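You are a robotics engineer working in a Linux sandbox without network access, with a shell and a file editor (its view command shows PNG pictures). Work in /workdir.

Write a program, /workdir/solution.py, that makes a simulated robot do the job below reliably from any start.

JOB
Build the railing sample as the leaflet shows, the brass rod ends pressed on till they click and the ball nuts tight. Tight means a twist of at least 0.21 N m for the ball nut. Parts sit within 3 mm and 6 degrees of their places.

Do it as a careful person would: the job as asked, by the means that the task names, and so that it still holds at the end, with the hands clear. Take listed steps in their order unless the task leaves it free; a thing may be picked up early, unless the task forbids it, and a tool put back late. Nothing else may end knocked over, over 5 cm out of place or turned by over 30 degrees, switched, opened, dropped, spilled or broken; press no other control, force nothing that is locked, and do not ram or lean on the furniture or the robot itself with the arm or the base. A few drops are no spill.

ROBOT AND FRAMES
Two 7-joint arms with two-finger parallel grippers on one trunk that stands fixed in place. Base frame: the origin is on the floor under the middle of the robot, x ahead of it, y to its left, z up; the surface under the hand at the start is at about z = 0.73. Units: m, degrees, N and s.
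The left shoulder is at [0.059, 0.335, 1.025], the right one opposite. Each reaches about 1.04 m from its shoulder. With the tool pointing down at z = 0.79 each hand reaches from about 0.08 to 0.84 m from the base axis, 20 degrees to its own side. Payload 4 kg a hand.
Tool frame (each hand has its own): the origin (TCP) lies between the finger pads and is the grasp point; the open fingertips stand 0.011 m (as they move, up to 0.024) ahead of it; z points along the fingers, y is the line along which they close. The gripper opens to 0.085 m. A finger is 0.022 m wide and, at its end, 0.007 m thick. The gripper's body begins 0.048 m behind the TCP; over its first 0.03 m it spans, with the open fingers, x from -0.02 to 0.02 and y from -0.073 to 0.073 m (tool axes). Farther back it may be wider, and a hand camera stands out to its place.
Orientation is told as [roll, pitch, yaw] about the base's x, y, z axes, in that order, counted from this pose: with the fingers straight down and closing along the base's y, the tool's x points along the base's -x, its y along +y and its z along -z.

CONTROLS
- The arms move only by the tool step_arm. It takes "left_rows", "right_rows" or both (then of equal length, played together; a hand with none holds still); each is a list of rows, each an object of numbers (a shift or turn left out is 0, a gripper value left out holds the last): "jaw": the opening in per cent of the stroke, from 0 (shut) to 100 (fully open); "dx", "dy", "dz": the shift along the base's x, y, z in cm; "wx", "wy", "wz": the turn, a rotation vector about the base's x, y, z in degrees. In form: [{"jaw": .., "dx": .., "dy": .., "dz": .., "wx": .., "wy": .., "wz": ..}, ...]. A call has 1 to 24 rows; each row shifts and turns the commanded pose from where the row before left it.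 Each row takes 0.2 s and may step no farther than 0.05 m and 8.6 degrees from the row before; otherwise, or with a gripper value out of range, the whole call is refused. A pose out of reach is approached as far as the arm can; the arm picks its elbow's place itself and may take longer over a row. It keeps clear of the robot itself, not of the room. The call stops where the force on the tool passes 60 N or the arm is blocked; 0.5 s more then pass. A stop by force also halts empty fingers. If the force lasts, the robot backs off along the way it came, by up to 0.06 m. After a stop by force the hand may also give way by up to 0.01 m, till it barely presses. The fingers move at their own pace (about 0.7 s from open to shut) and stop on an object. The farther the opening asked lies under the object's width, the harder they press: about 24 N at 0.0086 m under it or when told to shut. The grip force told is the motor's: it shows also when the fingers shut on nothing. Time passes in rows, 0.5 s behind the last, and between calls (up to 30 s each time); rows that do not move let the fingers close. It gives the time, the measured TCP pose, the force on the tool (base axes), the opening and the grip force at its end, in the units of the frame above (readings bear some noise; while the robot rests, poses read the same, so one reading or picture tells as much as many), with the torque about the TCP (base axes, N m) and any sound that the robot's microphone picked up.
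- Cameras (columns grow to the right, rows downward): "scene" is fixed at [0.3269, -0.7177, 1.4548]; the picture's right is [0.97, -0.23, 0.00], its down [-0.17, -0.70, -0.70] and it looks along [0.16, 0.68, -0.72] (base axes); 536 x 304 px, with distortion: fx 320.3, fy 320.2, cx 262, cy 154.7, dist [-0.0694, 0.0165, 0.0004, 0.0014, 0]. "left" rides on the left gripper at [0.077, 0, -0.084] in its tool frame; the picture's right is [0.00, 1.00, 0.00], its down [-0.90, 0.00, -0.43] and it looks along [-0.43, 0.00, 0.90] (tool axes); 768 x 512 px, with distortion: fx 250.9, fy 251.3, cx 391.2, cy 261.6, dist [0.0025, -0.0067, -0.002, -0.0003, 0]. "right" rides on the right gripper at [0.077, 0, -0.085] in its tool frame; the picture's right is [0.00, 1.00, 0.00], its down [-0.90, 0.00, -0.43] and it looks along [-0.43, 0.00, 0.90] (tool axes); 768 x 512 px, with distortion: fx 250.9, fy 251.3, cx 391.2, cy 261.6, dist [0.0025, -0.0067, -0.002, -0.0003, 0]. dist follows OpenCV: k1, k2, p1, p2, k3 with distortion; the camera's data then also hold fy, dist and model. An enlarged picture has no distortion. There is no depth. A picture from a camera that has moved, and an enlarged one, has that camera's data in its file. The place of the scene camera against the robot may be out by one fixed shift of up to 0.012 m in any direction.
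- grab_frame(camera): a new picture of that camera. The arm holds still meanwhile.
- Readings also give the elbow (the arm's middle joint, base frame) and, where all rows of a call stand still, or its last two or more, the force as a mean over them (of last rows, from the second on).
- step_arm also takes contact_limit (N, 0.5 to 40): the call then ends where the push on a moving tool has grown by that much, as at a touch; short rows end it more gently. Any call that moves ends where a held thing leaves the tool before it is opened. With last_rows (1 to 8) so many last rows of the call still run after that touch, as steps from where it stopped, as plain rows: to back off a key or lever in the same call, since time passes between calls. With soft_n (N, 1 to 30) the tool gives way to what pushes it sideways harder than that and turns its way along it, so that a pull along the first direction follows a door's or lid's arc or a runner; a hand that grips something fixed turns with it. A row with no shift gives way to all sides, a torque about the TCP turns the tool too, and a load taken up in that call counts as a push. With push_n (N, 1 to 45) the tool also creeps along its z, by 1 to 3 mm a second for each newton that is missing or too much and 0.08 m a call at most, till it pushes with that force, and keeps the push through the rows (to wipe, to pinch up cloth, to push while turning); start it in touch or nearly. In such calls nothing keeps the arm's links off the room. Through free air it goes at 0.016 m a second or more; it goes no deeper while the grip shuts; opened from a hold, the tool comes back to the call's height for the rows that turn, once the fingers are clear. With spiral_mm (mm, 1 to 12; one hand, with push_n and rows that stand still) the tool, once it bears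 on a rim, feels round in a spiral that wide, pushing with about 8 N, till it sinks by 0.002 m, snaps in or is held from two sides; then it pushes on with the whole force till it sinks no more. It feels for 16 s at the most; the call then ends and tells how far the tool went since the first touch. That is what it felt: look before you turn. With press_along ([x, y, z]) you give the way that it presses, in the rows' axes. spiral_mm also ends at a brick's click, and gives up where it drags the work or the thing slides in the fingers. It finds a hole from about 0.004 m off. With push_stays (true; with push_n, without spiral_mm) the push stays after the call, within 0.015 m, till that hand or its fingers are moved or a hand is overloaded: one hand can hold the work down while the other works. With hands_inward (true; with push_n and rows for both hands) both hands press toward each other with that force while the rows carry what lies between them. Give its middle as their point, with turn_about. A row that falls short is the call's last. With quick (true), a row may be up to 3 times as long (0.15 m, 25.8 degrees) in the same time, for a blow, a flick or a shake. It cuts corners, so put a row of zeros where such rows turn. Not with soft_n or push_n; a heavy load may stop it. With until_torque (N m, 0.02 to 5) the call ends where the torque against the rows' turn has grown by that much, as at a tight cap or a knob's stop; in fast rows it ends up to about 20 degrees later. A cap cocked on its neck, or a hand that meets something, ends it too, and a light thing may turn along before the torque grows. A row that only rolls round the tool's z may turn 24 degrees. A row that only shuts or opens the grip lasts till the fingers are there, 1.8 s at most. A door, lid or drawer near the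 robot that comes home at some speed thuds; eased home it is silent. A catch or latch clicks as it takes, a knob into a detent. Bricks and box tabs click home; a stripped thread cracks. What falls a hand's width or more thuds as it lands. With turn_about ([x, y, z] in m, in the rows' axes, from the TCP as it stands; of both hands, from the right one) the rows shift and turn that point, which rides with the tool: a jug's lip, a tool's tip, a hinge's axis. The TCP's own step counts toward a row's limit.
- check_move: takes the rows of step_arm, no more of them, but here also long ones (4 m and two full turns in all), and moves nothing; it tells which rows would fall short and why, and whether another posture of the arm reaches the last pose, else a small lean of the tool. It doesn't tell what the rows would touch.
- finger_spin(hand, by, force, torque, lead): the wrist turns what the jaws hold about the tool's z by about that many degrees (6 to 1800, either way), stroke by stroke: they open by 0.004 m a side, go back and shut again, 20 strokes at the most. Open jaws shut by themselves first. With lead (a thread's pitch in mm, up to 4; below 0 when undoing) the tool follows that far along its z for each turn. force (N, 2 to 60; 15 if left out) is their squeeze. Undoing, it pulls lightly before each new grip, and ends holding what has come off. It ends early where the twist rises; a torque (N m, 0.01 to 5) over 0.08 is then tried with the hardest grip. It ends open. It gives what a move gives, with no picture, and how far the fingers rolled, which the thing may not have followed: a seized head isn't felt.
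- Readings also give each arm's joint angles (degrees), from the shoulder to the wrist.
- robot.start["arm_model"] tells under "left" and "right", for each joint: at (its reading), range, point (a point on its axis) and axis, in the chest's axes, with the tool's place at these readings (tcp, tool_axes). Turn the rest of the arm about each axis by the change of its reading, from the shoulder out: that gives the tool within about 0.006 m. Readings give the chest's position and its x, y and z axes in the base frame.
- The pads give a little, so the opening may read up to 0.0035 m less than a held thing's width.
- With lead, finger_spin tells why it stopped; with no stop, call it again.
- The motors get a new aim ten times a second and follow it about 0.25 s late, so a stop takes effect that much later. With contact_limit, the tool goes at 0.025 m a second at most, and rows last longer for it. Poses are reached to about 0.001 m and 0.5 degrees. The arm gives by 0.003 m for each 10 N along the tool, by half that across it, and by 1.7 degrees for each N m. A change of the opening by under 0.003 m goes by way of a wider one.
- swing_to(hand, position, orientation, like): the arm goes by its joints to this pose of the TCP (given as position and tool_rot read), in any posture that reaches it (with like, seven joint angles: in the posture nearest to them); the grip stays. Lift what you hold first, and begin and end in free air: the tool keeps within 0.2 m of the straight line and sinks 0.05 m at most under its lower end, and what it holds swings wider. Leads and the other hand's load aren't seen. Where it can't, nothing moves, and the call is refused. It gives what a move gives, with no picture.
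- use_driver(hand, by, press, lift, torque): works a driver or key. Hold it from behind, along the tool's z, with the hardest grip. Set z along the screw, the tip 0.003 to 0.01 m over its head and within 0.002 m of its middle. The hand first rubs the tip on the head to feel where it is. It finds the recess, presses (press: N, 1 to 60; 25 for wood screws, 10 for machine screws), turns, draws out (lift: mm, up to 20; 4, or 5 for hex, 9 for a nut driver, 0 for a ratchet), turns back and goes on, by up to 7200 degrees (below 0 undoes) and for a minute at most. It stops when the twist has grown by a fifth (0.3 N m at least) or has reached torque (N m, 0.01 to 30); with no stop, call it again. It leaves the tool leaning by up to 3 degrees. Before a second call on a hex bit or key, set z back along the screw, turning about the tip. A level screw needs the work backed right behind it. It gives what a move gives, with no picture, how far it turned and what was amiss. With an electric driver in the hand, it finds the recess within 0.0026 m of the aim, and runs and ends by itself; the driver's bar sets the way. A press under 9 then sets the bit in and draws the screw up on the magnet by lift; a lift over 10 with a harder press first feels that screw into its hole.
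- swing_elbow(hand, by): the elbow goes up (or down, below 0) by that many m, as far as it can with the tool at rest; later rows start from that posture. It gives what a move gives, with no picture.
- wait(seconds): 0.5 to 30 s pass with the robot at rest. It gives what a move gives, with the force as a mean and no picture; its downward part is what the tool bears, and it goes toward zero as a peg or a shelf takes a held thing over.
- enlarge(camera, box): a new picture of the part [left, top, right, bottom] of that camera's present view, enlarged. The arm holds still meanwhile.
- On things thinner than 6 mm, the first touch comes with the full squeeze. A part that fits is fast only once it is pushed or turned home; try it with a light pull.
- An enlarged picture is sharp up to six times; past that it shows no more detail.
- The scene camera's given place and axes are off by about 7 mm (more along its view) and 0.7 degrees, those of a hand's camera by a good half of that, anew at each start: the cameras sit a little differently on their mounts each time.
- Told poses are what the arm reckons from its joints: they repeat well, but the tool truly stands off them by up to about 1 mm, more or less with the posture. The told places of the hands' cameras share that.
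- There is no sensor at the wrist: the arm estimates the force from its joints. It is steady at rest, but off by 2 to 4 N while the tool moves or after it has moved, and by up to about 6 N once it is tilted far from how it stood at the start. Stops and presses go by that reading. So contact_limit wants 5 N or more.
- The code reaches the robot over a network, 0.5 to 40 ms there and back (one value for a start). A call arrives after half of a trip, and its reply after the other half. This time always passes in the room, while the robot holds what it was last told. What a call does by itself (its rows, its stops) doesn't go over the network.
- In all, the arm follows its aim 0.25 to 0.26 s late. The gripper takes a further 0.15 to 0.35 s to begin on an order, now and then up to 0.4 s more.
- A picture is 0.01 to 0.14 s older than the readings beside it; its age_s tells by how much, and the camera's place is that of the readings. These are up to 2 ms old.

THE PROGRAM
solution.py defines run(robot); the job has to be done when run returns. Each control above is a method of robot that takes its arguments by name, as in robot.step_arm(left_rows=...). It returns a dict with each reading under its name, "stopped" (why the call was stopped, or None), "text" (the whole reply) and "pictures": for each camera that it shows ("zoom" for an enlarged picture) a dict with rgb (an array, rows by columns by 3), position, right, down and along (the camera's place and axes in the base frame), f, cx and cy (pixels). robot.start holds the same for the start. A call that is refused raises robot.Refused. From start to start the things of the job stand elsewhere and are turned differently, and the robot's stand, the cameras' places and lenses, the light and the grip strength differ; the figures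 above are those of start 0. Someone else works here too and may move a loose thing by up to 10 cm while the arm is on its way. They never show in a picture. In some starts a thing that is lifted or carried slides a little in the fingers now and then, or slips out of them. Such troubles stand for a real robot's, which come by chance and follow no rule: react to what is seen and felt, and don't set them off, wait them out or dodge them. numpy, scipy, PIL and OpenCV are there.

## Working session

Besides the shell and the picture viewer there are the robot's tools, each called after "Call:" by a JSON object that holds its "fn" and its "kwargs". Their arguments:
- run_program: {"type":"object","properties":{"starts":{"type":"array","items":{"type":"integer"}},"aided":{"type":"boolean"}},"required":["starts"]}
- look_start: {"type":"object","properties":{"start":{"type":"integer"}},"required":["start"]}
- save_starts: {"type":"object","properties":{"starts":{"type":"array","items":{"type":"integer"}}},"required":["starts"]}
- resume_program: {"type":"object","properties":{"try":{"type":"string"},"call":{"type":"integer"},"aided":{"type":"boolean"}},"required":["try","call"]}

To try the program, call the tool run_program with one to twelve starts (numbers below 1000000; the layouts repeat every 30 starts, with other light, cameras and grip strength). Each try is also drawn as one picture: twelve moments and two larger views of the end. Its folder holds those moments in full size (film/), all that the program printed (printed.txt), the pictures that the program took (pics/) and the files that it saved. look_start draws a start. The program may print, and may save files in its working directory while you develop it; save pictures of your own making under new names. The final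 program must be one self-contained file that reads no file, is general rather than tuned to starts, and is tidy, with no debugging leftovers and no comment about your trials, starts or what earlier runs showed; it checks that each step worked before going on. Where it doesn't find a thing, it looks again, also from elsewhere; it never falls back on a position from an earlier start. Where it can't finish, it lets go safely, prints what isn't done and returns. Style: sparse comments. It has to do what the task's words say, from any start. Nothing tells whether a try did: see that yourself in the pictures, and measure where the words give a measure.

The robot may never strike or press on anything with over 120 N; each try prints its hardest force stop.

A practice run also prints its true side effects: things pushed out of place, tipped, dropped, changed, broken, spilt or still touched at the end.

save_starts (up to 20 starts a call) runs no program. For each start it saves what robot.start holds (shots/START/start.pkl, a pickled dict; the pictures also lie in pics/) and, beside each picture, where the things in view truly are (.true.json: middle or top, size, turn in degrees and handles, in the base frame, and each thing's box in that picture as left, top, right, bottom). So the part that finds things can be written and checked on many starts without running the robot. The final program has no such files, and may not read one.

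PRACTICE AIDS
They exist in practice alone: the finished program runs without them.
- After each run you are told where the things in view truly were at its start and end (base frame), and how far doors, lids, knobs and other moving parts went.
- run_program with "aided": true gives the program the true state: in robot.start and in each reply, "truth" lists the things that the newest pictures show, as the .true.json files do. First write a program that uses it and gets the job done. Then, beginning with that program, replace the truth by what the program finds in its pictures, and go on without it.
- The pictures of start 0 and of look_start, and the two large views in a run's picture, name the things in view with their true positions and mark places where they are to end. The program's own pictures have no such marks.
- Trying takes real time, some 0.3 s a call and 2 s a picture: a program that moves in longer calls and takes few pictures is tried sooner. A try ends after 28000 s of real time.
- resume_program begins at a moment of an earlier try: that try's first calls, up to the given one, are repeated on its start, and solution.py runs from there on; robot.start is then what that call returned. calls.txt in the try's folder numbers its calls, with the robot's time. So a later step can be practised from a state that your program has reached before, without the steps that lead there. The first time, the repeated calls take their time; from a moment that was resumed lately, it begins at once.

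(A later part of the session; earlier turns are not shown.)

```bash
cd /workdir/dev; cat k_kin.py k_parts.py k_arm.py
```

```text
from collections import namedtuple
from contextlib import suppress
from copy import copy
from functools import cached_property, lru_cache
from itertools import product

import numpy as np
import cv2
from scipy import ndimage
from scipy.spatial import ConvexHull, cKDTree
from scipy.spatial.transform import Rotation

MM = 0.001
X, Y, Z = np.eye(3)
DOWN = np.diag([-1.0, 1.0, -1.0])


def turn(axis, degrees):
    return Rotation.from_rotvec(np.asarray(axis, float) * degrees, degrees=True).as_matrix()


def rotvec(R):
    return Rotation.from_matrix(R).as_rotvec()


def unit(v):
    return v / np.maximum(np.linalg.norm(v, axis=-1, keepdims=True), 1e-12)


def aim(yaw, lean=0.0):
    """Tool pointing down; a positive lean lowers the camera and swings the fingers away from it."""
    return turn(Z, yaw) @ turn(Y, -lean) @ DOWN


def pose(p=(0, 0, 0), R=np.eye(3)):
    T = np.eye(4)
    T[:3, :3], T[:3, 3] = R, p
    return T


def shifted(T, d):
    return pose(T[:3, 3] + d, T[:3, :3])


def apply(T, points):
    return np.asarray(points) @ T[:3, :3].T + T[:3, 3]


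inv = np.linalg.inv


class Chain:
    """Kinematics of one arm, for batches of postures (radians)."""

    def __init__(self, start, side):
        model = start['arm_model'][side]
        chest = pose(start['chest position'], np.array(start['chest axes']).T)
        self.at = np.radians(model['at'])
        self.low, self.high = np.radians(model['range']).T
        self.points = apply(chest, model['point'])
        self.axes = unit(np.array(model['axis']) @ chest[:3, :3].T)
        self.tool = chest @ pose(model['tcp'], Rotation.from_matrix(np.array(model['tool_axes']).T).as_matrix())
        self.cross = np.array([np.cross(np.eye(3), a) for a in self.axes])
        T, points, axes = self.forward(np.zeros((1, 7)))
        self.sense = np.sign(axes[0].sum(axis=1))
        self.upright = T[0, :3, :3]
        self.shoulder = points[0, 1]
        self.upper, self.fore, self.hand = np.diff(np.r_[points[0, 1::2, 2], T[0, 2, 3]])
        self.outward = np.sign(self.shoulder[1])

    def forward(self, q):
        """Tool poses, joint points and joint axes."""
        n = len(q)
        R, t = np.tile(np.eye(3), (n, 1, 1)), np.zeros((n, 3))
        points, axes = np.empty((n, 7, 3)), np.empty((n, 7, 3))
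        sin, cos = np.sin(q - self.at), np.cos(q - self.at)
        for j, K in enumerate(self.cross):
            points[:, j], axes[:, j] = R @ self.points[j] + t, R @ self.axes[j]
            R = R @ (np.eye(3) + sin[:, j, None, None] * K + (1 - cos[:, j, None, None]) * (K @ K))
            t = points[:, j] - R @ self.points[j]
        T = np.tile(np.eye(4), (n, 1, 1))
        T[:, :3, :3], T[:, :3, 3] = R @ self.tool[:3, :3], R @ self.tool[:3, 3] + t
        return T, points, axes

    def follow(self, q, paths):
        """Postures [path, step, joint] along tool paths, moving the joints as little as can be."""
        postures = []
        for goal in paths.swapaxes(0, 1):
            for _ in range(2):
                T, points, axes = self.forward(q)
                J = np.concatenate([np.cross(axes, T[:, None, :3, 3] - points), axes], axis=2)
                error = np.c_[goal[:, :3, 3] - T[:, :3, 3], np.cross(T[:, :3, :3], goal[:, :3, :3], axis=1).sum(axis=2) / 2]
                q = q + (J @ np.linalg.solve(J.swapaxes(1, 2) @ J + 1e-5 * np.eye(6), error[..., None]))[..., 0]
            postures.append(q)
        return np.stack(postures, axis=1)

    def room(self, q):
        """Degrees left to the nearest joint stop, straight elbow or straight wrist; a wrist that is bent back has none."""
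        stops = np.minimum(q - self.low, self.high - q).min(axis=-1)
        elbow = q[..., 3] - np.radians(10)
        bends = np.minimum(np.maximum(elbow / 2, elbow - np.radians(12)), q[..., 5] - np.radians(10))
        return np.nan_to_num(np.degrees(np.minimum(stops, bends)), nan=-90)

    def inverse(self, T, swivel, flip):
        """Postures [pose, option, joint] for elbow swivels and wrist flips; NaN where out of reach."""
        line = T[:, :3, 3] - self.hand * T[:, :3, 2] - self.shoulder
        far = np.linalg.norm(line, axis=1, keepdims=True)
        n = line / far
        out = unit(np.cross(Z, n))
        up = np.cross(n, out)
        along = (self.upper ** 2 - self.fore ** 2 + far ** 2) / (2 * far)
        across = np.sqrt(np.where(along < self.upper, self.upper ** 2 - along ** 2, np.nan))
        swivel = swivel[:, None] * self.outward
        elbow = (along * n)[:, None] + across[:, None] * (np.cos(swivel) * up[:, None] + np.sin(swivel) * out[:, None])
        angles, R = [], np.eye(3)
        for link, sign in ((elbow, 1), (line[:, None] - elbow, 1), (T[:, None, :3, 2], flip)):
            v = np.einsum('...ji,...j->...i', R, unit(link))
            a, b = np.arctan2(sign * v[..., 1], sign * v[..., 0]), sign * np.arccos(np.clip(v[..., 2], -1, 1))
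            ca, sa, cb, sb = np.cos(a), np.sin(a), np.cos(b), np.sin(b)
            R = R @ np.stack([ca * cb, -sa, ca * sb, sa * cb, ca, sa * sb, -sb, 0 * a, cb], -1).reshape(a.shape + (3, 3))
            angles += [a, b]
        rest = R.swapaxes(-1, -2) @ T[:, None, :3, :3] @ self.upright.T
        return np.stack(angles + [np.arctan2(rest[..., 1, 0], rest[..., 0, 0])], -1) * self.sense


def rounded(half, radius, z):
    corner = ring(radius, z, 16)[:5] + [half - radius, half - radius, 0]
    return np.vstack([corner @ turn(Z, angle).T for angle in (0, 90, 180, 270)])


def bore(z, radius, x):
    return loop(ring(radius, 0, 24)[:, [2, 0, 1]] + [x, 0, z])


TABLE, MAT, RAISED, RACKED, PLATE = 0.730, 0.742, 0.750, 0.7502, 0.754
SPAN, HOLES, POST_TOP, STUD_TOP = 0.080, (0.055, 0.088, 0.121), 0.150, 0.202
ROD_LENGTH = 0.1995
WIDTHS = {'post': 0.030, 'cover': 0.052, 'rod': 0.010, 'end': 0.020, 'neck': 0.0255, 'rail': 0.040, 'washer': 0.036, 'nut': 0.034}
CROSS_HOLES = np.vstack([bore(z / MM, 5.4, x) for z in HOLES for x in (14.8, -14.8)])

SHAPES = {
    'plate': Shape(blocks=[prism(rect(36.8, 128.9, -1), rect(36.8, 128.9, 0))] +
                          [prism(rect(12.6, 12.6, 0, 0, y), rect(12.6, 12.6, 36, 0, y), rect(10.1, 10.1, 38.2, 0, y))
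                           for y in (80, -80)],
                   marks=[loop(rect(8, 30, 1, -25))]),
    'mat': Shape(bodies=[np.vstack([rect(199.5, 429.7, z) for z in (-1, 0)])]),
    'leaflet': Shape(bodies=[[(x, y, z) for x, z in ((0, 0), (144, 260), (170, 0)) for y in (211, -211)]]),
    'rack': Shape(bodies=[np.vstack([rect(85, 5, z, 0, y) for z in (0, 12)]) for y in (65, -65)]),
    'slots': Shape(bodies=[np.vstack([rect(80, 15, z) for z in (0, 12)])]),
    'block': Shape(bodies=[np.vstack([rect(11.8, 11.8, z) for z in (0, 12)])]),
    'post': Shape(bodies=[lathe((3.7, 150), (3.7, 201.2), (3, 202))],
                  blocks=[prism(rect(14.8, 14.8, 0), rect(14.8, 14.8, 150))], marks=[CROSS_HOLES]),
    'cover': Shape(bodies=[np.vstack([rounded(26, 3.4, 0), rounded(26, 3.4, 8.9), rounded(24.6, 2.4, 10.3)]),
                           np.vstack([rounded(21.5, 3.2, 10.3), rounded(21.5, 3.2, 13), rounded(20.5, 2.2, 14)])],
                   marks=[loop(rect(15.5, 15.5, z)) for z in (0, 14, 14)]),
    'rod': Shape(bodies=[lathe((8.8, 0), (8.8, -2.7), (6.8, -4.5), (2.5, -5.4)), lathe((4.95, 0), (4.95, 189.2), (3.7, 190)),
                         lathe((3, 190), (3, 198.7), (2.3, 199.5))]),
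    'end': Shape(bodies=[lathe((8.2, 0), (9.85, 1.5), (9.85, 15.2), (9.3, 17.3), (8.1, 19.1), (6.3, 20.4), (3.5, 21.2))]),
    'neck': Shape(bodies=[lathe((11.8, 0), (12.55, 1.9), (12.9, 3.2), (12.9, 10.8), (12.55, 12.1), (11.8, 14))],
                  marks=[loop(ring(radius, z)) for radius in (5.35, 11.8) for z in (0, 14)]),
    'rail': Shape(blocks=[prism(rect(19.9, 124.7, 0), rect(19.9, 124.7, 19.7))],
                  marks=[loop(ring(5.3, z) + [0, y, 0]) for y in (80, -80) for z in (0, 19.7)]),
    'washer': Shape(bodies=[lathe((18.05, 0), (18.05, 5.6), (17, 6.8), (13.5, 8.8))],
                    marks=[loop(ring(5.4, 8.8)), loop(ring(13.5, 8.8)), loop(ring(5.4, 0))]),
    'nut': Shape(bodies=[lathe(*[(17 * np.sin(a), 25.1 + 17 * np.cos(a)) for a in np.linspace(0.05, 2.6, 14)]),
                         lathe((10.6, 0), (10.6, 9))]),
}
SLOTS = [pose([x, 0.1, 0.017], turn(X, 90)) for x in (-0.06, 0, 0.06)]
SHAPES['full rack'] = Shape(bodies=[body / MM for body in SHAPES['rack'].bodies] +
                                   [apply(slot, body) / MM for slot in SLOTS for body in SHAPES['rod'].bodies])
BORES = copy(SHAPES['post'])
BORES.bodies, BORES.marks = [], CROSS_HOLES * MM
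PAD_EDGE = [(6.05 + 4.8 * np.cos(a), 5.9 + 4.8 * np.sin(a)) for a in np.linspace(0, np.pi / 2, 6)] + [(10.85, -26.7)]
OPEN_PADS = Shape(bodies=[[(0.4 + side * x, finger * y, z) for x, z in PAD_EDGE for side in (1, -1) for y in (42.5, 49.15)]
                          for finger in (1, -1)])


def grid(*spans):
    """All points of a lattice; each span is (half width, step) or None."""
    axes = [np.arange(-(span[0] // span[1]), span[0] // span[1] + 1) * span[1] if span else [0.0] for span in spans]
    return np.array(np.meshgrid(*axes, indexing='ij')).reshape(len(spans), -1).T


def fingertip(width):
    """How far the fingertips stand ahead of the TCP at this opening."""
    return np.sqrt(0.057 ** 2 - (width / 2 - 0.0063) ** 2) - 0.033


@lru_cache(maxsize=None)
def hand_shape(opening):
    w, tip = opening / 2, fingertip(opening * MM) / MM

    def finger(half, *profile):
        return [np.array([[x, s * y, z] for x in (half, -half) for y, z in profile]) for s in (1, -1)]

    def box(x0, x1, hy, z0, z1):
        return np.vstack([rect((x1 - x0) / 2, hy, z, (x0 + x1) / 2) for z in (z0, z1)])

    return Shape(bodies=finger(11, (w, tip), (w + 7, tip), (w + 13.5, tip - 6), (w + 13.5, tip - 38), (w, tip - 38)) +
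                 finger(18, (w + 2, tip - 38), (w + 14, tip - 30), (w + 30, tip - 46), (62 + w / 4, -65), (45, -100), (13, -100), (13, -55)) +
                 [box(-20, 20, 38, -48, -100), box(-52, -28, 15, -83, -120), box(64, 98, 13, -84, -117), box(30, 80, 45, -117, -170),
                  np.vstack([ring(r, z, 12) for r, z in ((33, -80), (39, -100), (48, -150), (48, -355))])])


def coordinates(T):
    """Position, tilt vector and yaw of a tool pose."""
    tilt = unit(np.cross(-Z, T[:3, 2])) * np.arccos(np.clip(-T[2, 2], -1, 1))
    flat = Rotation.from_rotvec(-tilt).as_matrix() @ T[:3, :3] @ DOWN
    return np.r_[T[:3, 3], tilt[:2], np.arctan2(flat[1, 0], flat[0, 0])]


def polyline(corners):
    """Tool poses one row apart through these coordinates."""
    c = [corners[0][None]]
    for a, b in zip(corners, corners[1:]):
        steps = max(np.linalg.norm(b[:3] - a[:3]) / 0.04, np.linalg.norm(b[3:] - a[3:]) / np.radians(7.1))
        if steps > 1e-4:
            c.append(np.linspace(a, b, int(np.ceil(steps)) + 1)[1:])
    c = np.vstack(c)
    T = np.tile(np.eye(4), (len(c), 1, 1))
    T[:, :3, 3] = c[:, :3]
    T[:, :3, :3] = (Rotation.from_rotvec(c[:, 3:] * [1, 1, 0]) * Rotation.from_rotvec(c[:, 3:] * [0, 0, 1])).as_matrix() @ DOWN
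    return T


def row(A, B, share=1.0):
    step = np.r_[100 * (B[:3, 3] - A[:3, 3]), np.degrees(rotvec(B[:3, :3] @ A[:3, :3].T))] * share
    return dict(zip(('dx', 'dy', 'dz', 'wx', 'wy', 'wz'), step.round(5).tolist()))


REST = {'dx': 0.0}
SWIVELS = np.radians([25, 10, 40, 55, 70])
SIGHT = turn(Y, -13) @ Z


class Setback(Exception):
    pass


class Link:
    """The robot's controls and its newest readings."""

    def __init__(self, robot):
        self.robot, self.reading, self.heard = robot, robot.start, ''

    def call(self, control, **arguments):
        try:
            reply = getattr(self.robot, control)(**arguments)
        except self.robot.Refused as refusal:
            raise Setback(f'{control} was refused: {refusal}')
        if 'left_position' in reply:
            self.reading = reply
        self.heard += ''.join(line for line in reply['text'].splitlines() if line.startswith('heard'))
        return reply


class Arm:
    def __init__(self, link, side):
        self.link, self.side = link, side
        self.chain = Chain(link.robot.start, side)
        self.first = View(link.robot.start['pictures'][side])
        self.camera = inv(self.T) @ self.first.told
        self.mount = np.eye(4)
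        self.held = None

    def read(self, name):
        return np.array(self.link.reading[f'{self.side}_{name}'])

    @property
    def T(self):
        return pose(self.read('position'), Rotation.from_euler('xyz', self.read('tool_rot'), degrees=True).as_matrix() @ DOWN)

    @property
    def opening(self):
        return round(float(self.read('opening')) / MM)

    @property
    def hand(self):
        return hand_shape(self.opening)

    def play(self, rows, **guards):
        for first in range(0, len(rows), 24):
            before = self.T
            reply = self.link.call('step_arm', **{f'{self.side}_rows': rows[first:first + 24]}, **guards)
            if self.held and not self.holds(self.held.width):
                back = (before - self.T)[:3, 3]
                self.held.T = shifted(self.T @ self.held.grip, back * 0.05 / max(np.linalg.norm(back), 0.05))
                raise Setback(f'the {self.held.kind} slipped out')
            if reply['stopped']:
                break
        return reply

    def holds(self, width):
        return max(width - 5 * MM, 2 * MM) < self.read('opening') < width + 5 * MM

    def line(self, T, step=0.04, rest=0, **guards):
        """Goes straight to a pose."""
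        here = self.T
        count = max(np.linalg.norm(T[:3, 3] - here[:3, 3]) / step, np.linalg.norm(rotvec(T[:3, :3] @ here[:3, :3].T)) / np.radians(8))
        count = int(count) + 1
        return self.play([row(here, T, 1 / count)] * count + [REST] * rest, **guards)

    def shift(self, d, **options):
        return self.line(shifted(self.T, d), **options)

    def miss(self, T):
        here = self.T
        return max(np.linalg.norm(T[:3, 3] - here[:3, 3]), 0.1 * np.linalg.norm(rotvec(T[:3, :3] @ here[:3, :3].T)))

    def settle(self, T, within=0.3 * MM):
        for _ in range(3):
            if self.miss(T) < within:
                return
            if self.line(T, rest=1)['stopped']:
                break
        if self.miss(T) > within + 2 * MM:
            raise Setback('the hand did not reach its place')

    def open(self, width):
        self.play([{'jaw': float(np.clip(width / 0.085 * 100, 0, 100))}, REST])

    def span(self, sense):
        """How many degrees the tool can still roll about its axis in this sense."""
        path = np.array([self.T @ pose(R=turn(Z, sense * angle)) for angle in range(5, 400, 5)])
        room = self.chain.room(self.chain.follow(np.radians(self.read('joint angles'))[None], path[None]))[0]
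        return 5 * int(np.argmax(np.r_[room, -90] < min(room[0] - 1, 8)))

    def roll(self, degrees, sink=0.0):
        count = int(abs(degrees) / 23) + 1
        return self.play([{'wz': -degrees / count, 'dz': -100 * sink / count}] * count)

    def wind_back(self):
        """Rolls the tool back as far as it goes, and raises the elbow if that leaves only a short stroke."""
        for _ in range(4):
            self.roll(-self.span(-1))
            if self.span(1) > 240:
                return
            self.link.call('swing_elbow', hand=self.side, by=0.03)

    def ease(self, poses):
        """The joints' room at each pose, for the best elbow swivel."""
        return self.chain.room(self.chain.inverse(np.asarray(poses), SWIVELS, np.ones(len(SWIVELS)))).max(axis=1)

    def clearance(self, poses, points):
        """How near the hand and its load come to the points or to the mat."""
        bodies = [(self.hand, poses)] + ([(self.held.shape, poses @ self.held.grip)] if self.held else [])
        return min(min(shape.clearance(Ts, points), (Ts[:, 2, :3] @ shape.vertices.T + Ts[:, 2, 3:]).min(initial=2) - MAT)
                   for shape, Ts in bodies)

    def home(self, yaw=0.0):
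        return np.r_[self.chain.shoulder[:2] + [0.33, 0.08 * self.chain.outward], 1.14, 0, 0, yaw]

    def ways(self, start, last):
        """Corners of plain paths between two sets of coordinates; a load may stay low till it is near its goal."""
        span = np.linalg.norm(last[:2] - start[:2])
        lifts = start[2] + np.array([0.012, 0.025, 0.045] if self.held else [0.025])
        for height in np.unique(np.maximum([0, *lifts, 0.86, 0.93, 1.0, 1.07, 1.15], min(start[2], last[2]))):
            a, b = (np.r_[c[:2], max(c[2], height), c[3:]] for c in (start, last))
            upright = (a + b) / 2 * [1, 1, 1, 0, 0, 1]
            for via in ([], [upright], [np.r_[self.home()[:2], upright[2:]]]):
                yield [start, a, *via, b, last]
            for short, turned in product((0.08, 0.14, 0.22), (a, b)) if self.held and b[2] > a[2] + 0.025 else ():
                foot = b[:2] + (a - b)[:2] * short / max(span, short)
                yield [start, a, np.r_[foot, a[2], turned[3:]], np.r_[foot, b[2:]], b, last]

    @staticmethod
    def detours(start, last, count):
        """Corners of paths that wander at random."""
        for _ in range(count):
            a, b = (c + np.eye(6)[2] * np.random.choice([0, 0.03, 0.08, 0.2]) for c in (start, last))
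            vias = np.linspace(a, b, 4)[1:3] + np.random.normal(0, [0.1, 0.1, 0.07, 0.3, 0.3, 0.7], (2, 6))
            yield [start, a, *vias, b, last]

    def route(self, q, here, goals, points, wander=False):
        """The best clear path that the joints can follow to one of the goals, each a pose and those that follow it."""
        start, options = coordinates(here), []
        for index, (first, *others) in enumerate(goals):
            end = coordinates(first)
            tail = [coordinates(T) for T in others]
            for c in tail:
                c[5] = end[5] + (c[5] - end[5] + np.pi) % (2 * np.pi) - np.pi
            spin = (end[5] - start[5]) % (2 * np.pi)
            for yaw in (spin, spin - 2 * np.pi):
                last, *rest = [c + np.eye(6)[5] * (start[5] + yaw - end[5]) for c in [end] + tail]
                beyond = polyline([last] + rest)[1:]
                for corners in self.detours(start, last, 250 // len(goals) + 1) if wander else self.ways(start, last):
                    path = polyline(corners)
                    aloft = np.linalg.norm(np.diff(path[:, :2, 3], axis=0), axis=1) @ (path[1:, 2, 3] - min(start[2], last[2]) + 0.03)
                    options.append((index, len(path), len(path) + 400 * aloft * bool(self.held), np.vstack([path, beyond])))
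        longest = max(len(path) for *_, path in options)
        padded = np.array([path[np.minimum(np.arange(longest), len(path) - 1)] for *_, path in options])
        room = self.chain.room(self.chain.follow(np.tile(q, (len(options), 1)), padded))
        least = (room - np.minimum(room[:, :1] - 2.5, 0)).min(axis=1)
        costs = np.array([option[2] for option in options]) + np.maximum(20 - room[:, -1], 0) + np.maximum(12 - least, 0)
        for k in np.argsort(costs):
            index, count, _, path = options[k]
            if least[k] > 1 and self.passes(path[:count], points):
                return index, path[:count]
        return None

    def find_way(self, goals, points):
        q = np.radians(self.read('joint angles'))
        return self.route(q, self.T, goals, points) or self.route(q, self.T, goals, points, True)

    def passes(self, path, points):
        """Whether a path keeps its distance; straight above its ends it may be as close as these are."""
        free = np.ones(len(path), bool)
        for end in path[[0, -1]]:
            above = (np.abs(path - end)[:, :2] < 1e-3).all(axis=(1, 2))
            if self.clearance(path[above], points) < min(self.clearance(end[None], points) - 2 * MM, 0.008):
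                return False
            free &= ~above
        return self.clearance(path[free], points) > 0.014

    def follow(self, path):
        """Follows a path, at half speed with a load."""
        parts = 2 if self.held else 1
        return self.play([row(A, B, 1 / parts) for A, B in zip(path, path[1:]) for _ in range(parts)] + [REST] * 2)

    def travel(self, goals, points):
        """Goes to the first pose of one of the goals and tells which."""
        index, path = self.find_way(goals, points) or self.unwind(goals, points)
        if len(path) > 1:
            if self.follow(path)['stopped'] or self.miss(path[-1]) > 0.015:
                raise Setback(f'the {self.side} arm was held up on its way')
        return index

    def unwind(self, goals, points):
        """Swings by its joints, high up, into a fresh posture from which a goal can be reached."""
        self.rise(points)
        for goal in goals:
            T = polyline([self.home(coordinates(goal[0])[5])])
            for q in self.chain.inverse(T, SWIVELS, np.ones(len(SWIVELS)))[0]:
                if self.chain.room(q) > 5 and self.route(q, T[0], [goal], points) and self.swing(q, points):
                    if found := self.find_way(goals, points):
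                        return found
        raise Setback(f'the {self.side} arm finds no way')

    def swing(self, q, points):
        """Takes the joints to this posture in short swings, if the hand stays high and clear; tells whether it did."""
        here = np.radians(self.read('joint angles'))
        postures = np.linspace(here, q, 1 + 4 * int(np.degrees(np.abs(q - here)[:6].max()) / 40 + 1))
        poses = self.chain.forward(postures)[0]
        if poses[:, 2, 3].min() < 1.0 or self.clearance(poses, points) < 0.025:
            return False
        for q, T in zip(postures[4::4], poses[4::4]):
            self.link.call('swing_to', hand=self.side, position=T[:3, 3].tolist(), like=np.degrees(q).tolist(),
                           orientation=Rotation.from_matrix(T[:3, :3] @ DOWN).as_euler('xyz', degrees=True).tolist())
        return True

    def rise(self, points):
        yaw = coordinates(self.T)[5]
        goals = [polyline([self.home(yaw + change)]) for change in (0, 1, -1)]
        found = self.find_way(goals, points)
        if found is None:
            self.shift([0, 0, max(1.14 - self.T[2, 3], 0)])
        elif len(found[1]) > 1:
            self.follow(found[1])

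    def photo(self, points):
        """An enlarged picture of these points from where the hand is."""
        size = self.first.size
        uv = np.clip(self.first.pixels(apply(inv(self.T @ self.camera), points)), 0, size)
        half = size * np.clip((np.ptp(uv, axis=0) / size).max(), 1 / 6, 1) / 2
        middle = np.clip((uv.min(axis=0) + uv.max(axis=0)) / 2, half, size - half)
        box = np.r_[middle - half, middle + half].round().astype(int).tolist()
        picture = self.link.call('enlarge', camera=self.side, box=box)['pictures']['zoom']
        return View(picture, self.mount, [(hand_shape(self.opening + 2), self.T)])

    def viewpoints(self, point, distance, yaws, lean):
        """Tool poses that show the point clear of the fingers, as upright as the reach allows."""
        inward = unit((self.chain.shoulder - point) * [1, 1, 0])
        for slant in (0, 12, -12, 24, 36):
            turns = [turn(np.cross(Z, inward), slant) @ aim(yaw, lean) for yaw in yaws]
            poses = np.array([pose(point - R @ (distance * SIGHT + self.camera[:3, 3]), R) for R in turns])
            easy = self.ease(poses) > 12
            if easy.any():
                return poses[easy]
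        return []
```

```bash
cd /workdir/dev; cat k_bench.py; cat mock.py
```

```text
YAWS = tuple(range(0, 360, 30))
STACK = {'cover': 0.0, 'neck': POST_TOP, 'rail': 0.1643, 'washer': 0.1843, 'nut': 0.193}
SURE, DOUBTFUL = 0.42, 0.25
SQUARE = {'cover': 0.66, 'washer': 0.6, 'neck': 0.72, 'end': 0.9, 'rail': 0.62, 'rod': 0.45}
FAINT = {'post': 0.3, 'cover': 0.34, 'rod': 0.28, 'end': 0.45, 'neck': 0.45, 'rail': 0.45, 'washer': 0.42, 'nut': 0.3}
CEILING = grid((0.5, 0.02), (0.8, 0.02), None) + [0.65, 0, 0.95]


class Bench:
    """What is known of the bench, and the looking that keeps it up to date."""

    def __init__(self, robot):
        self.link = Link(robot)
        self.arms = self.left, self.right = Arm(self.link, 'left'), Arm(self.link, 'right')
        self.plate = self.mat = self.ground = self.active = self.gauged = None
        self.fixtures, self.loose, self.built = [], [], {}
        self.missed, self.phantoms = {}, []
        self.unseen = np.vstack([CEILING, CEILING[CEILING[:, 0] > 0.78] + 0.05 * Z])
        self.parked = set()

    @property
    def things(self):
        return self.fixtures + self.loose + list(self.built.values())

    def others(self, *things):
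        return [other for other in self.things if other not in things]

    def cloud(self, *but):
        return np.vstack([self.unseen] + [thing.cloud for thing in self.others(*but)])

    def obstacles(self, arm):
        other = self.arms[arm is self.left]
        return np.vstack([self.cloud(), apply(other.T, other.hand.cloud)])

    def park(self, arm):
        if arm not in self.parked:
            side = arm.chain.outward
            arm.travel([[pose([0.28, side * 0.56, 1.1], aim(side * yaw))] for yaw in range(-90, 210, 30)], self.obstacles(arm))
            self.parked.add(arm)

    def use(self, arm):
        self.park(self.arms[arm is self.left])
        self.parked.discard(arm)
        self.active = arm

    def nearest_arms(self, point):
        return sorted(self.arms, key=lambda arm: np.linalg.norm(arm.chain.shoulder - point) - 0.12 * (arm is self.active))

    def look(self, arm, points, distance, yaws=YAWS, lean=0, subjects=()):
        """Takes the camera to a place that shows the points and gives its picture, or None if there is no such place."""
        middle, obstacles = (points.min(axis=0) + points.max(axis=0)) / 2, self.obstacles(arm)
        tall = [thing for thing in self.others(*subjects) if thing.middle[2] > middle[2] + 0.03 and subjects]
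        for far in distance * np.array([1, 1.3, 1.7]):
            poses = [T for T in arm.viewpoints(middle, far, yaws, lean) if arm.clearance(T[None], obstacles) > 0.02 and not any(
                thing.shape.hides(apply(inv(thing.T) @ T, arm.camera[:3, 3]), apply(inv(thing.T), middle[None]))[0] for thing in tall)]
            if poses:
                arm.travel([[T] for T in poses], obstacles)
                return arm.photo(points)
        return None

    def circle(self, arm, points, distance, subjects=()):
        """Pictures of the points from up to three sides."""
        yaws = YAWS
        for _ in range(3):
            view = self.look(arm, points, distance, yaws, 10, subjects) if yaws else None
            if view is None:
                return
            yield view
            yaws = [yaw for yaw in yaws if np.cos(np.radians(yaw) - coordinates(arm.T)[5]) < 0.2]

    def find_plate(self):
        plate = spot_plate([View(picture) for picture in self.link.robot.start['pictures'].values()])
        for arm, yaw in product(self.arms, (0, 180)):
            if plate is None:
                self.use(arm)
                view = self.look(arm, rect(0.25, 0.35, PLATE, 0.5), 0.45, [yaw])
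                plate = spot_plate([view]) if view else None
        if plate is None:
            raise Setback('the base plate was not found')
        return plate

    def tiles(self, arm, centre, offsets, distance=0.42):
        """Pictures of this arm's half of the bench."""
        side = arm.chain.outward
        views = [self.look(arm, rect(0.3, 0.19, MAT, centre[0], centre[1] + side * y), distance, [side * 90]) for y in offsets]
        return [view for view in views if view]

    def tune(self, arm, plate):
        """Calibrates the arm's camera on the plate; gives the plate's pose and pictures of the bench."""
        self.use(arm)
        arm.open(0.085)
        side, corners = arm.chain.outward, Thing('plate', plate).box(0.02)
        yaws = np.arange(0, 360, 90) * side
        views = [self.look(arm, corners, 0.38 if yaw % 180 == 0 else 0.34, [yaw]) for yaw in yaws]
        fingers, tool = arm.photo(apply(arm.T, rect(0.02, 0.075, 0.0))), arm.T
        fingers.blockers = []
        tiles = self.tiles(arm, plate[:3, 3], (0.0, 0.17, 0.33, 0.5) if side > 0 else (0.05, 0.22, 0.39, 0.56))
        views = [view for view in views if view]
        arm.mount, plate, quality = calibrate(views + tiles[:2], fingers, tool, plate)
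        for view in views + tiles:
            view.T = view.told @ arm.mount
        return (plate, tiles) if quality > 0.35 else (spot_plate(views + tiles), None)

    def explore(self):
        plate, views = self.find_plate(), []
        for arm in self.arms:
            for _ in range(3):
                seen, tiles = self.tune(arm, plate)
                plate = plate if seen is None else seen
                if tiles:
                    break
            else:
                raise Setback('the base plate was not made out')
            views += tiles
        self.plate = Thing('plate', plate)
        self.mat, leaflet = furnish(views, plate)
        self.ground, self.fixtures = Ground(self.mat, self.plate), [self.plate, leaflet]
        wanted = {kind: count for kind, count in PARTS.items() if kind != 'rod'} | {'full rack': 1, 'block': 2}
        for thing in self.chart(views).search(wanted, self.things):
            if thing.kind == 'full rack':
                self.ground.slots = Thing('slots', thing.T)
                self.fixtures.append(Thing('rack', thing.T))
                self.loose += [Thing('rod', thing.T @ slot, thing.score) for slot in SLOTS]
            else:
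                (self.loose if thing.kind in PARTS else self.fixtures).append(thing)

    def chart(self, views, centre=None, half=0.16):
        low, high = self.mat.middle[:2] - [0.205, 0.68], self.mat.middle[:2] + [0.38, 0.68]
        if centre is not None:
            low, high = np.maximum(low, centre[:2] - half), np.minimum(high, centre[:2] + half)
        return Chart([self.unexplained(view).among([]) for view in views], self.ground, low, high)

    def unexplained(self, view, *but):
        """A picture without the edges that the known things account for."""
        others = self.others(*but)
        return view.among(others).ignoring(others + [Thing('plate', shifted(self.plate.T, (MAT - PLATE) * Z))])

    def lacking(self):
        counts = {kind: count - sum(thing.kind == kind for thing in self.things) for kind, count in PARTS.items()}
        return {kind: count for kind, count in counts.items() if count > 0}

    def lose(self, thing):
        self.loose = [other for other in self.loose if other is not thing]
        self.missed.setdefault(thing.kind, np.r_[thing.middle[:2], MAT])

    def dismiss(self, thing):
        """Gives a thing up; if it was a faint sighting, the next searches pass over it."""
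        self.lose(thing)
        self.phantoms += [thing] * bool(thing.score < SURE)

    def hunt(self, kind):
        """Looks for a missing part, first where it was missed and then all over the bench."""
        spot, found = self.missed.pop(kind, None), []
        known = [thing for thing in self.things if thing.kind not in ('plate', 'rack', 'block')] + self.phantoms
        if spot is not None:
            arm = self.nearest_arms(spot)[0]
            self.use(arm)
            half = 0.13 + SHAPES[kind].radius
            views = list(self.circle(arm, rect(half, half, MAT, *spot[:2]), 0.3))
            found = self.chart(views, spot, half).search({kind: 1}, known) if views else []
        if not found or found[0].score < 0.3:
            views, jitter = [], np.random.uniform(-0.05, 0.05, 2)
            for arm in self.nearest_arms(self.plate.middle):
                self.use(arm)
                views += self.tiles(arm, self.plate.middle[:2] + jitter, (0.07, 0.24, 0.41, 0.58))
            found = self.chart(views).search(self.lacking(), known)
        for thing in found:
            thing.failures = 1
        self.loose += found

    def inspect(self, arm, thing):
        """Looks closely at a loose part, from all sides if it has given trouble; updates its pose and gives the pictures."""
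        self.use(arm)
        views, seen = [], None
        for view in self.circle(arm, thing.box(0.02), 0.18 + thing.shape.radius, [thing]):
            views.append(self.unexplained(view, thing) if thing.failures else view.among(self.others(thing)))
            if thing.plain:
                seen = weigh(views, thing.kind, thing.T, close=True)
                if seen.score > SQUARE.get(thing.kind, SURE) and not thing.failures:
                    break
        else:
            kinds = BRASS if thing.kind in BRASS else [thing.kind]
            guesses = [seen] + [study(views, thing.taken_for(kind), self.ground) for kind in kinds if views]
            seen = max(filter(None, guesses), key=lambda guess: guess.merit, default=None)
        if seen is None or seen.score < max(min(0.7 * thing.score, SURE), FAINT[thing.kind]):
            self.dismiss(thing)
            raise Setback(f'the {thing.kind} is not where it seemed to be')
        if seen.kind != thing.kind:
            self.mistook(thing, seen)
            raise Setback(f'the {thing.kind} turned out to be another part')
        thing.T, thing.score, thing.plain = seen.T, seen.score, seen.plain
        return views

    def mistook(self, thing, seen):
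        """Takes a thing for what it is; if there is then one too many of that kind, the least sure one is given up."""
        self.loose.remove(thing)
        others = [other for other in self.loose if other.kind == seen.kind]
        if others and seen.kind not in self.lacking():
            doubtful = min(others, key=lambda other: other.merit)
            self.loose.remove(doubtful)
            self.missed[thing.kind] = np.r_[doubtful.middle[:2], MAT]
        self.loose.append(seen)

    def place(self, kind, index):
        """Where a part belongs in the sample as it stands."""
        if kind == 'post':
            return self.plate.T @ pose([0, SPAN * (1 - 2 * index), 0], turn(Z, 90))
        posts = [self.built['post', k].T for k in (0, 1)]
        if kind in ('cover', 'neck', 'washer', 'nut'):
            return posts[index] @ pose(STACK[kind] * Z)
        left, right = (apply(post, (STACK[kind] if kind == 'rail' else HOLES[index]) * Z) for post in posts)
        along = unit(right - left)
        across = unit(np.cross(Z, along))
        if kind == 'rail':
            return pose((left + right) / 2, np.c_[-across, along, np.cross(along, across)])
        return pose(left - 0.015 * along if kind == 'rod' else right + 0.0155 * along, np.c_[np.cross(across, along), across, along])

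    def extent(self, margin=0.0):
        return apply(self.plate.T, np.vstack([rect(0.045 + margin, 0.135 + margin, 0), rect(0.025, 0.13, 0.21 if self.built else 0.04)]))

    def gauge(self, arm):
        """Measures where the plate and its posts stand and gives the picture."""
        self.use(arm)
        plate = self.plate
        for margin in (0.0, 0.11):
            view = self.look(arm, self.extent(margin), 0.32, (0, 30, 150, 180, 210, 330), 10)
            if view is None:
                raise Setback('there is no view of the plate')
            frame = [(thing.shape, inv(plate.T) @ thing.T) for thing in self.things if thing is plate or thing.kind == 'post' and thing not in self.loose]
            T = locate(view.among(self.others(plate) if not margin else []), frame, plate.T, 0.008 + margin)
            if T is not None:
                break
        else:
            raise Setback('the plate is not where it was')
        move, plate.T = T @ inv(plate.T), T
        for thing in self.built.values():
            thing.T = move @ thing.T
        for (kind, index), thing in self.built.items():
            if kind == 'post':
                T = self.place(kind, index)
                thing.T = fit([view.among(self.others(thing))], thing.shape, T, T, (0.3, 0.3, 0.1, 0.4, 0.4, 0.6), (2.5, 1.5, 1, 0.7))
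            else:
                thing.T = self.place(kind, index)
        self.gauged = arm
        return view

    def sides(self, kind):
        """Pictures of the sample from one side after another; rods and their ends only show apart from low down."""
        view = self.gauge(self.active)
        if kind not in ('rod', 'end'):
            yield view
        for yaws in ((0, 20), (340, 320, 40)):
            if view := self.look(self.active, self.extent(), 0.32, yaws, 32):
                yield view

    def shown(self, view, guesses):
        """How well a picture shows a part in each of these poses."""
        others, scores = self.others(*guesses), []
        view = view.among(others).ignoring([self.plate], [(thing.shape, thing.T) for thing in others if thing.kind == guesses[0].kind])
        for thing in guesses:
            T = fit([view], thing.shape, thing.T, pose(thing.middle), (0.6, 0.6, 0.3, 0.3, 0.3, 0.5), (1.5, 1))
            scores.append(support([view], thing.shape, T))
        return np.array(scores)

    def free_spots(self, arms, thing, R):
        """The two best poses in which a part that is turned so lies clear on the mat, in easy reach of these arms."""
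        spots, points = apply(self.mat.T, grid((0.17, 0.02), (0.41, 0.02), None)), self.cloud(thing)
        footprint = apply(resting(thing.shape, R, np.zeros(2), MAT), thing.shape.cloud)[:, :2]
        footprints = spots[:, None, :2] + np.unique(footprint.round(2), axis=0)
        low, tall = (cKDTree(cloud[:, :2]).query(footprints)[0].min(axis=1) for cloud in (points, points[points[:, 2] > 0.82]))
        room = np.minimum.reduce([low, tall - 0.04, inside(self.mat, footprints).min(axis=1) + 0.01])
        ease = np.min([arm.ease([pose(spot + 0.15 * Z, DOWN) for spot in spots]) for arm in arms], axis=0)
        merit = np.minimum(room, 0.06) + np.minimum(ease, 30) * MM + np.minimum(inside(self.mat, spots), 0.12) / 3
        chosen = []
        for k in np.argsort(-merit):
            if room[k] > 0.012 and ease[k] > 10 and len(chosen) < 2 and all(np.linalg.norm(spots[k] - other) > 0.1 for other in chosen):
                chosen.append(spots[k])
        return [resting(thing.shape, R, spot[:2], MAT) for spot in chosen]
"""Kinematic mock: tests planning on random layouts, with perfect vision."""
import sys, pickle, time, traceback
exec(open('/workdir/dev/clean.py').read())
np.set_printoptions(precision=3, suppress=True, linewidth=200)
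import os; THREAD = os.environ.get('THREAD')
START = pickle.load(open('/workdir/shots/0/start.pkl', 'rb'))
class Fake:
    class Refused(Exception): pass
    def __init__(s):
        s.start = START; s.chain = {h: Chain(START, h) for h in ('left', 'right')}
        s.q = {h: np.radians(START[h + '_joint angles']) for h in s.chain}; s.op = {h: .085 for h in s.chain}; s.t = 0; s.width = {h: 0 for h in s.chain}
        s.T = {h: pose(START[h + '_position'], Rotation.from_euler('xyz', START[h + '_tool_rot'], degrees=True).as_matrix() @ DOWN) for h in s.chain}; s.calls = s.pics = 0; s.tq = 0
    def reply(s, stopped=None):
        r = dict(stopped=stopped, text='heard: snap', t=s.t); s.calls += 1
        for h in s.chain:
            r.update({h + '_position': s.T[h][:3, 3].copy(), h + '_tool_rot': Rotation.from_matrix(s.T[h][:3, :3] @ DOWN).as_euler('xyz', degrees=True), h + '_opening': s.op[h], h + '_joint angles': np.degrees(s.q[h]), h + '_wrist_torque': [0, 0, .4 * (s.op[h] < .04)]})
        return r
    def step_arm(s, left_rows=(), right_rows=(), **k):
        for h, rows in (('left', left_rows), ('right', right_rows)):
            assert len(rows) <= 24
            for r in rows:
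                d = np.array([r.get(a, 0) for a in ('dx', 'dy', 'dz')]) / 100; w = np.array([r.get(a, 0) for a in ('wx', 'wy', 'wz')], float)
                assert np.linalg.norm(d) <= .05 and (np.linalg.norm(w) <= 8.6 or np.linalg.norm(w) < 24 and np.linalg.norm(np.cross(unit(w), s.T[h][:3, 2])) < .03), r
                if 'jaw' in r: s.op[h] = r['jaw'] * .00085 or s.width[h]; s.t += .4
                if not d.any() and not w.any(): continue
                T = pose(s.T[h][:3, 3] + d, Rotation.from_rotvec(w, degrees=True).as_matrix() @ s.T[h][:3, :3])
                q = s.chain[h].follow(s.q[h][None], T[None, None])[0, 0]
                if np.minimum(q - s.chain[h].low, s.chain[h].high - q).min() < 0: print('   LIMIT', h, np.degrees(s.q[h]).round(), np.degrees(q).round(), [f.name for f in traceback.extract_stack()[-7:-3]]); return s.reply('blocked')
                s.q[h], s.T[h] = q, T
        s.t += .2 * max(len(left_rows), len(right_rows)) + .5
        return s.reply()
    def wait(s, seconds): s.t += seconds; return s.reply()
    def swing_to(s, hand, position, orientation, like):
        s.q[hand] = np.radians(like); s.T[hand] = pose(position, Rotation.from_euler('xyz', orientation, degrees=True).as_matrix() @ DOWN); s.t += 4; print('   swing', hand); return s.reply()
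    def swing_elbow(s, hand, by):
        c = s.chain[hand]; qs = c.inverse(s.T[hand][None], np.radians(np.arange(-10, 100)), np.ones(110))[0]; z = c.forward(qs)[1][:, 3, 2]; want = c.forward(s.q[hand][None])[1][0, 3, 2] + by
        q = qs[np.argmin(np.abs(z - want))]; q = s.q[hand] + (q - s.q[hand] + np.pi) % (2 * np.pi) - np.pi; print('   elbow', hand); s.q[hand] = np.clip(q, c.low + .01, c.high - .01); return s.reply()
    def enlarge(s, camera, box):
        s.pics += 1; return dict(text='', pictures={'zoom': START['pictures'][camera]})
def weigh(views, kind, T, slant=0, close=False): return Thing(kind, T, .95)
def study(views, thing, mat):
    tilt = np.degrees(np.arccos(np.clip(thing.T[2, 2], -1, 1)))
    if thing.kind in ('cover', 'washer', 'rail') and 20 < tilt < 78 and getattr(thing, 'put', 0):
        axis = unit(np.cross(thing.T[:3, 2], Z)); return Thing(thing.kind, resting(thing.shape, turn(axis, tilt) @ thing.T[:3, :3], thing.middle[:2], MAT), .7)
    return Thing(thing.kind, thing.T, .7, any(abs(tilt - t) < 2 for t, _ in RESTS[thing.kind]))
def regrip(view, tool, thing): return thing.grip
def locate(view, frame, T, reach): return T
def fit(views, shape, T, *a): return T
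def support(*a): return .7
def drilled(views, T): return T
View.agreement = lambda *a: (np.array([.7]), 1)
def layout(seed):
    g = np.random.default_rng(seed)
    P = pose([g.choice([.428, .478, .528, .578]), g.choice([-.09, -.04, .01, .06, .11]), PLATE]); mat = Thing('mat', shifted(P, [-.015, 0, MAT - PLATE]))
    fix = [Thing('plate', P), Thing('leaflet', shifted(mat.T, [.27 + g.uniform(-.04, .04), g.uniform(-.05, .05), -.01]) @ pose(R=turn(Z, g.uniform(-12, 12)))), Thing('rack', shifted(P, [-.061, .288, -.012]))]
    fix += [Thing('block', shifted(P, [.11, y, -.012])) for y in (-.21, -.28)]
    loose = [Thing('rod', fix[2].T @ s) for s in SLOTS] + [Thing('washer', shifted(P, [-.045, y, -.004])) for y in (-.2, -.27)]
    for kind, n, xs, ys in (('rail', 1, (-.19, .12), (-.05, .2)), ('post', 2, (-.2, .2), (-.42, .03)), ('cover', 2, (-.17, .2), (0, .4)), ('nut', 2, (-.2, .21), (-.42, .03)), ('neck', 2, (-.2, .18), (-.42, .06)), ('end', 3, (-.2, .18), (-.42, .06))):
        while n:
            xy = P[:2, 3] + [g.uniform(*xs), g.uniform(*ys)]; tilt = 0
            if kind in ('post', 'nut', 'end', 'neck', 'cover') and g.random() < .06: tilt = RESTS[kind][-1][0]; xy = P[:2, 3] + ([g.uniform(-.15, .2), -g.uniform(.45, .58)] if g.random() < .6 else [g.uniform(.2, .3), -g.uniform(.25, .45)])
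            yaw = g.uniform(0, 360) if kind != 'rail' else g.uniform(-20, 20)
            t = Thing(kind, resting(SHAPES[kind], turn(Z, yaw) @ turn(Y, tilt), xy, MAT)); e = inside(mat, t.cloud)
            if e.max() < 0: t.T = shifted(t.T, [0, 0, TABLE - MAT])
            elif inside(mat, t.middle) < .005: continue
            if cKDTree(np.vstack([o.cloud[:, :2] for o in fix + loose])).query(t.cloud[:, :2])[0].min() > .02: loose.append(t); n -= 1
    return P, mat, fix, loose
_unwind = Arm.unwind
def unwind(self, goals, points):
    q = np.radians(self.read('joint angles')); T, pts, _ = self.chain.forward(q[None])
    ok = self.passes; self.passes = lambda *a: True; r = self.route(q, self.T, goals, points); self.passes = ok
    qs = self.chain.inverse(self.T[None], SWIVELS, np.ones(5))[0]
    print('   UNWIND', self.side, self.held and self.held.kind, [f.name for f in traceback.extract_stack()[-4:-2]], 'q', np.degrees(q).round(), 'from', coordinates(self.T)[:3].round(2), 'to', goals[0][0][:3, 3].round(2), len(goals), 'blocked' if r else 'joints',
          'elbow', [int(self.chain.room(k) > 3 and bool(self.route(k, self.T, goals, points))) for k in qs])
    return _unwind(self, goals, points)
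Arm.unwind = unwind
def trial(seed):
    P, mat, fix, loose = layout(seed); robot = Fake(); t0 = time.process_time(); notes = []
    class J(Job):
        def explore(self):
            for arm in self.arms:
                self.use(arm); side = arm.chain.outward
                v = [self.look(arm, Thing('plate', P).box(.02), .38 if y % 180 == 0 else .34, [y]) for y in np.arange(0, 360, 90) * side]
                t = self.tiles(arm, P[:3, 3], (0.0, 0.17, 0.33, 0.5) if side > 0 else (0.05, 0.22, 0.39, 0.56))
                if not all(v) or len(t) < 4: notes.append(f'views {arm.side} {[bool(x) for x in v]} {len(t)}')
            self.plate, self.mat, self.fixtures, self.loose = fix[0], mat, fix, loose; self.ground = Ground(mat, fix[0])
        def pick(self, plan, views):
            robot.width[plan.arm.side] = plan.grip.width; super().pick(plan, views)
            if plan.cost > 8: notes.append(f'{plan.thing.kind} cost {plan.cost:.0f}')
        def push_rod(self, i, out=0):
            robot.width['left'] = 0; r = super().push_rod(i, out)
            if THREAD and i not in self.__dict__.setdefault('thr', set()):
                self.thr.add(i); self.left.shift([0, .033, 0]); robot.width['left'] = .01; return .03
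            return r
        def set_down(self, arm, course):
            notes.append(f'restage {arm.held.kind} {(arm.held.middle - P[:3, 3]).round(2)} t{arm.held.T[2, 2]:.1f}>{course[0][0][2, 2]:.1f}'); arm.held.put = 1; super().set_down(arm, course)
        def sides(self, kind):
            vs, a = [], []
            for v in super().sides(kind):
                eye = apply(self.active.T @ self.active.camera, np.zeros(3)) - P[:3, 3] - .1 * Z; a.append(round(np.degrees(np.arctan2(eye[0], eye[2])))); vs.append(v)
            if kind in ('rod', 'end') and (len(a) < 2 or min(np.abs(a)) < 38): notes.append(f'{kind} {a}')
            return vs
        def shown(self, view, guesses): return np.full(len(guesses), .7)
        def hunt(self, kind): self.missed.pop(kind, None)
        def restage(self, thing, taker):
            try: super().restage(thing, taker)
            except Setback:
                print('   stuck', thing.kind, (thing.middle - P[:3, 3]).round(3), f't{thing.T[2, 2]:.1f}', [(o.kind, round(cKDTree(o.cloud[:, :2]).query(thing.middle[:2])[0] / MM)) for o in self.others(thing) if cKDTree(o.cloud[:, :2]).query(thing.middle[:2])[0] < .09], [len(self.aside(thing, (a, taker), 0)[0]) for a in self.arms]); raise
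    globals()['Job0'], globals()['Job'] = Job, J
    try: run(robot)
    except Exception: traceback.print_exc()
    globals()['Job'] = Job0
    print(seed, P[:2, 3], f't {robot.t:.0f} calls {robot.calls} pics {robot.pics} cpu {time.process_time() - t0:.0f}', notes, flush=True)
if __name__ == '__main__':
    for s in sys.argv[1:]: trial(int(s))
```

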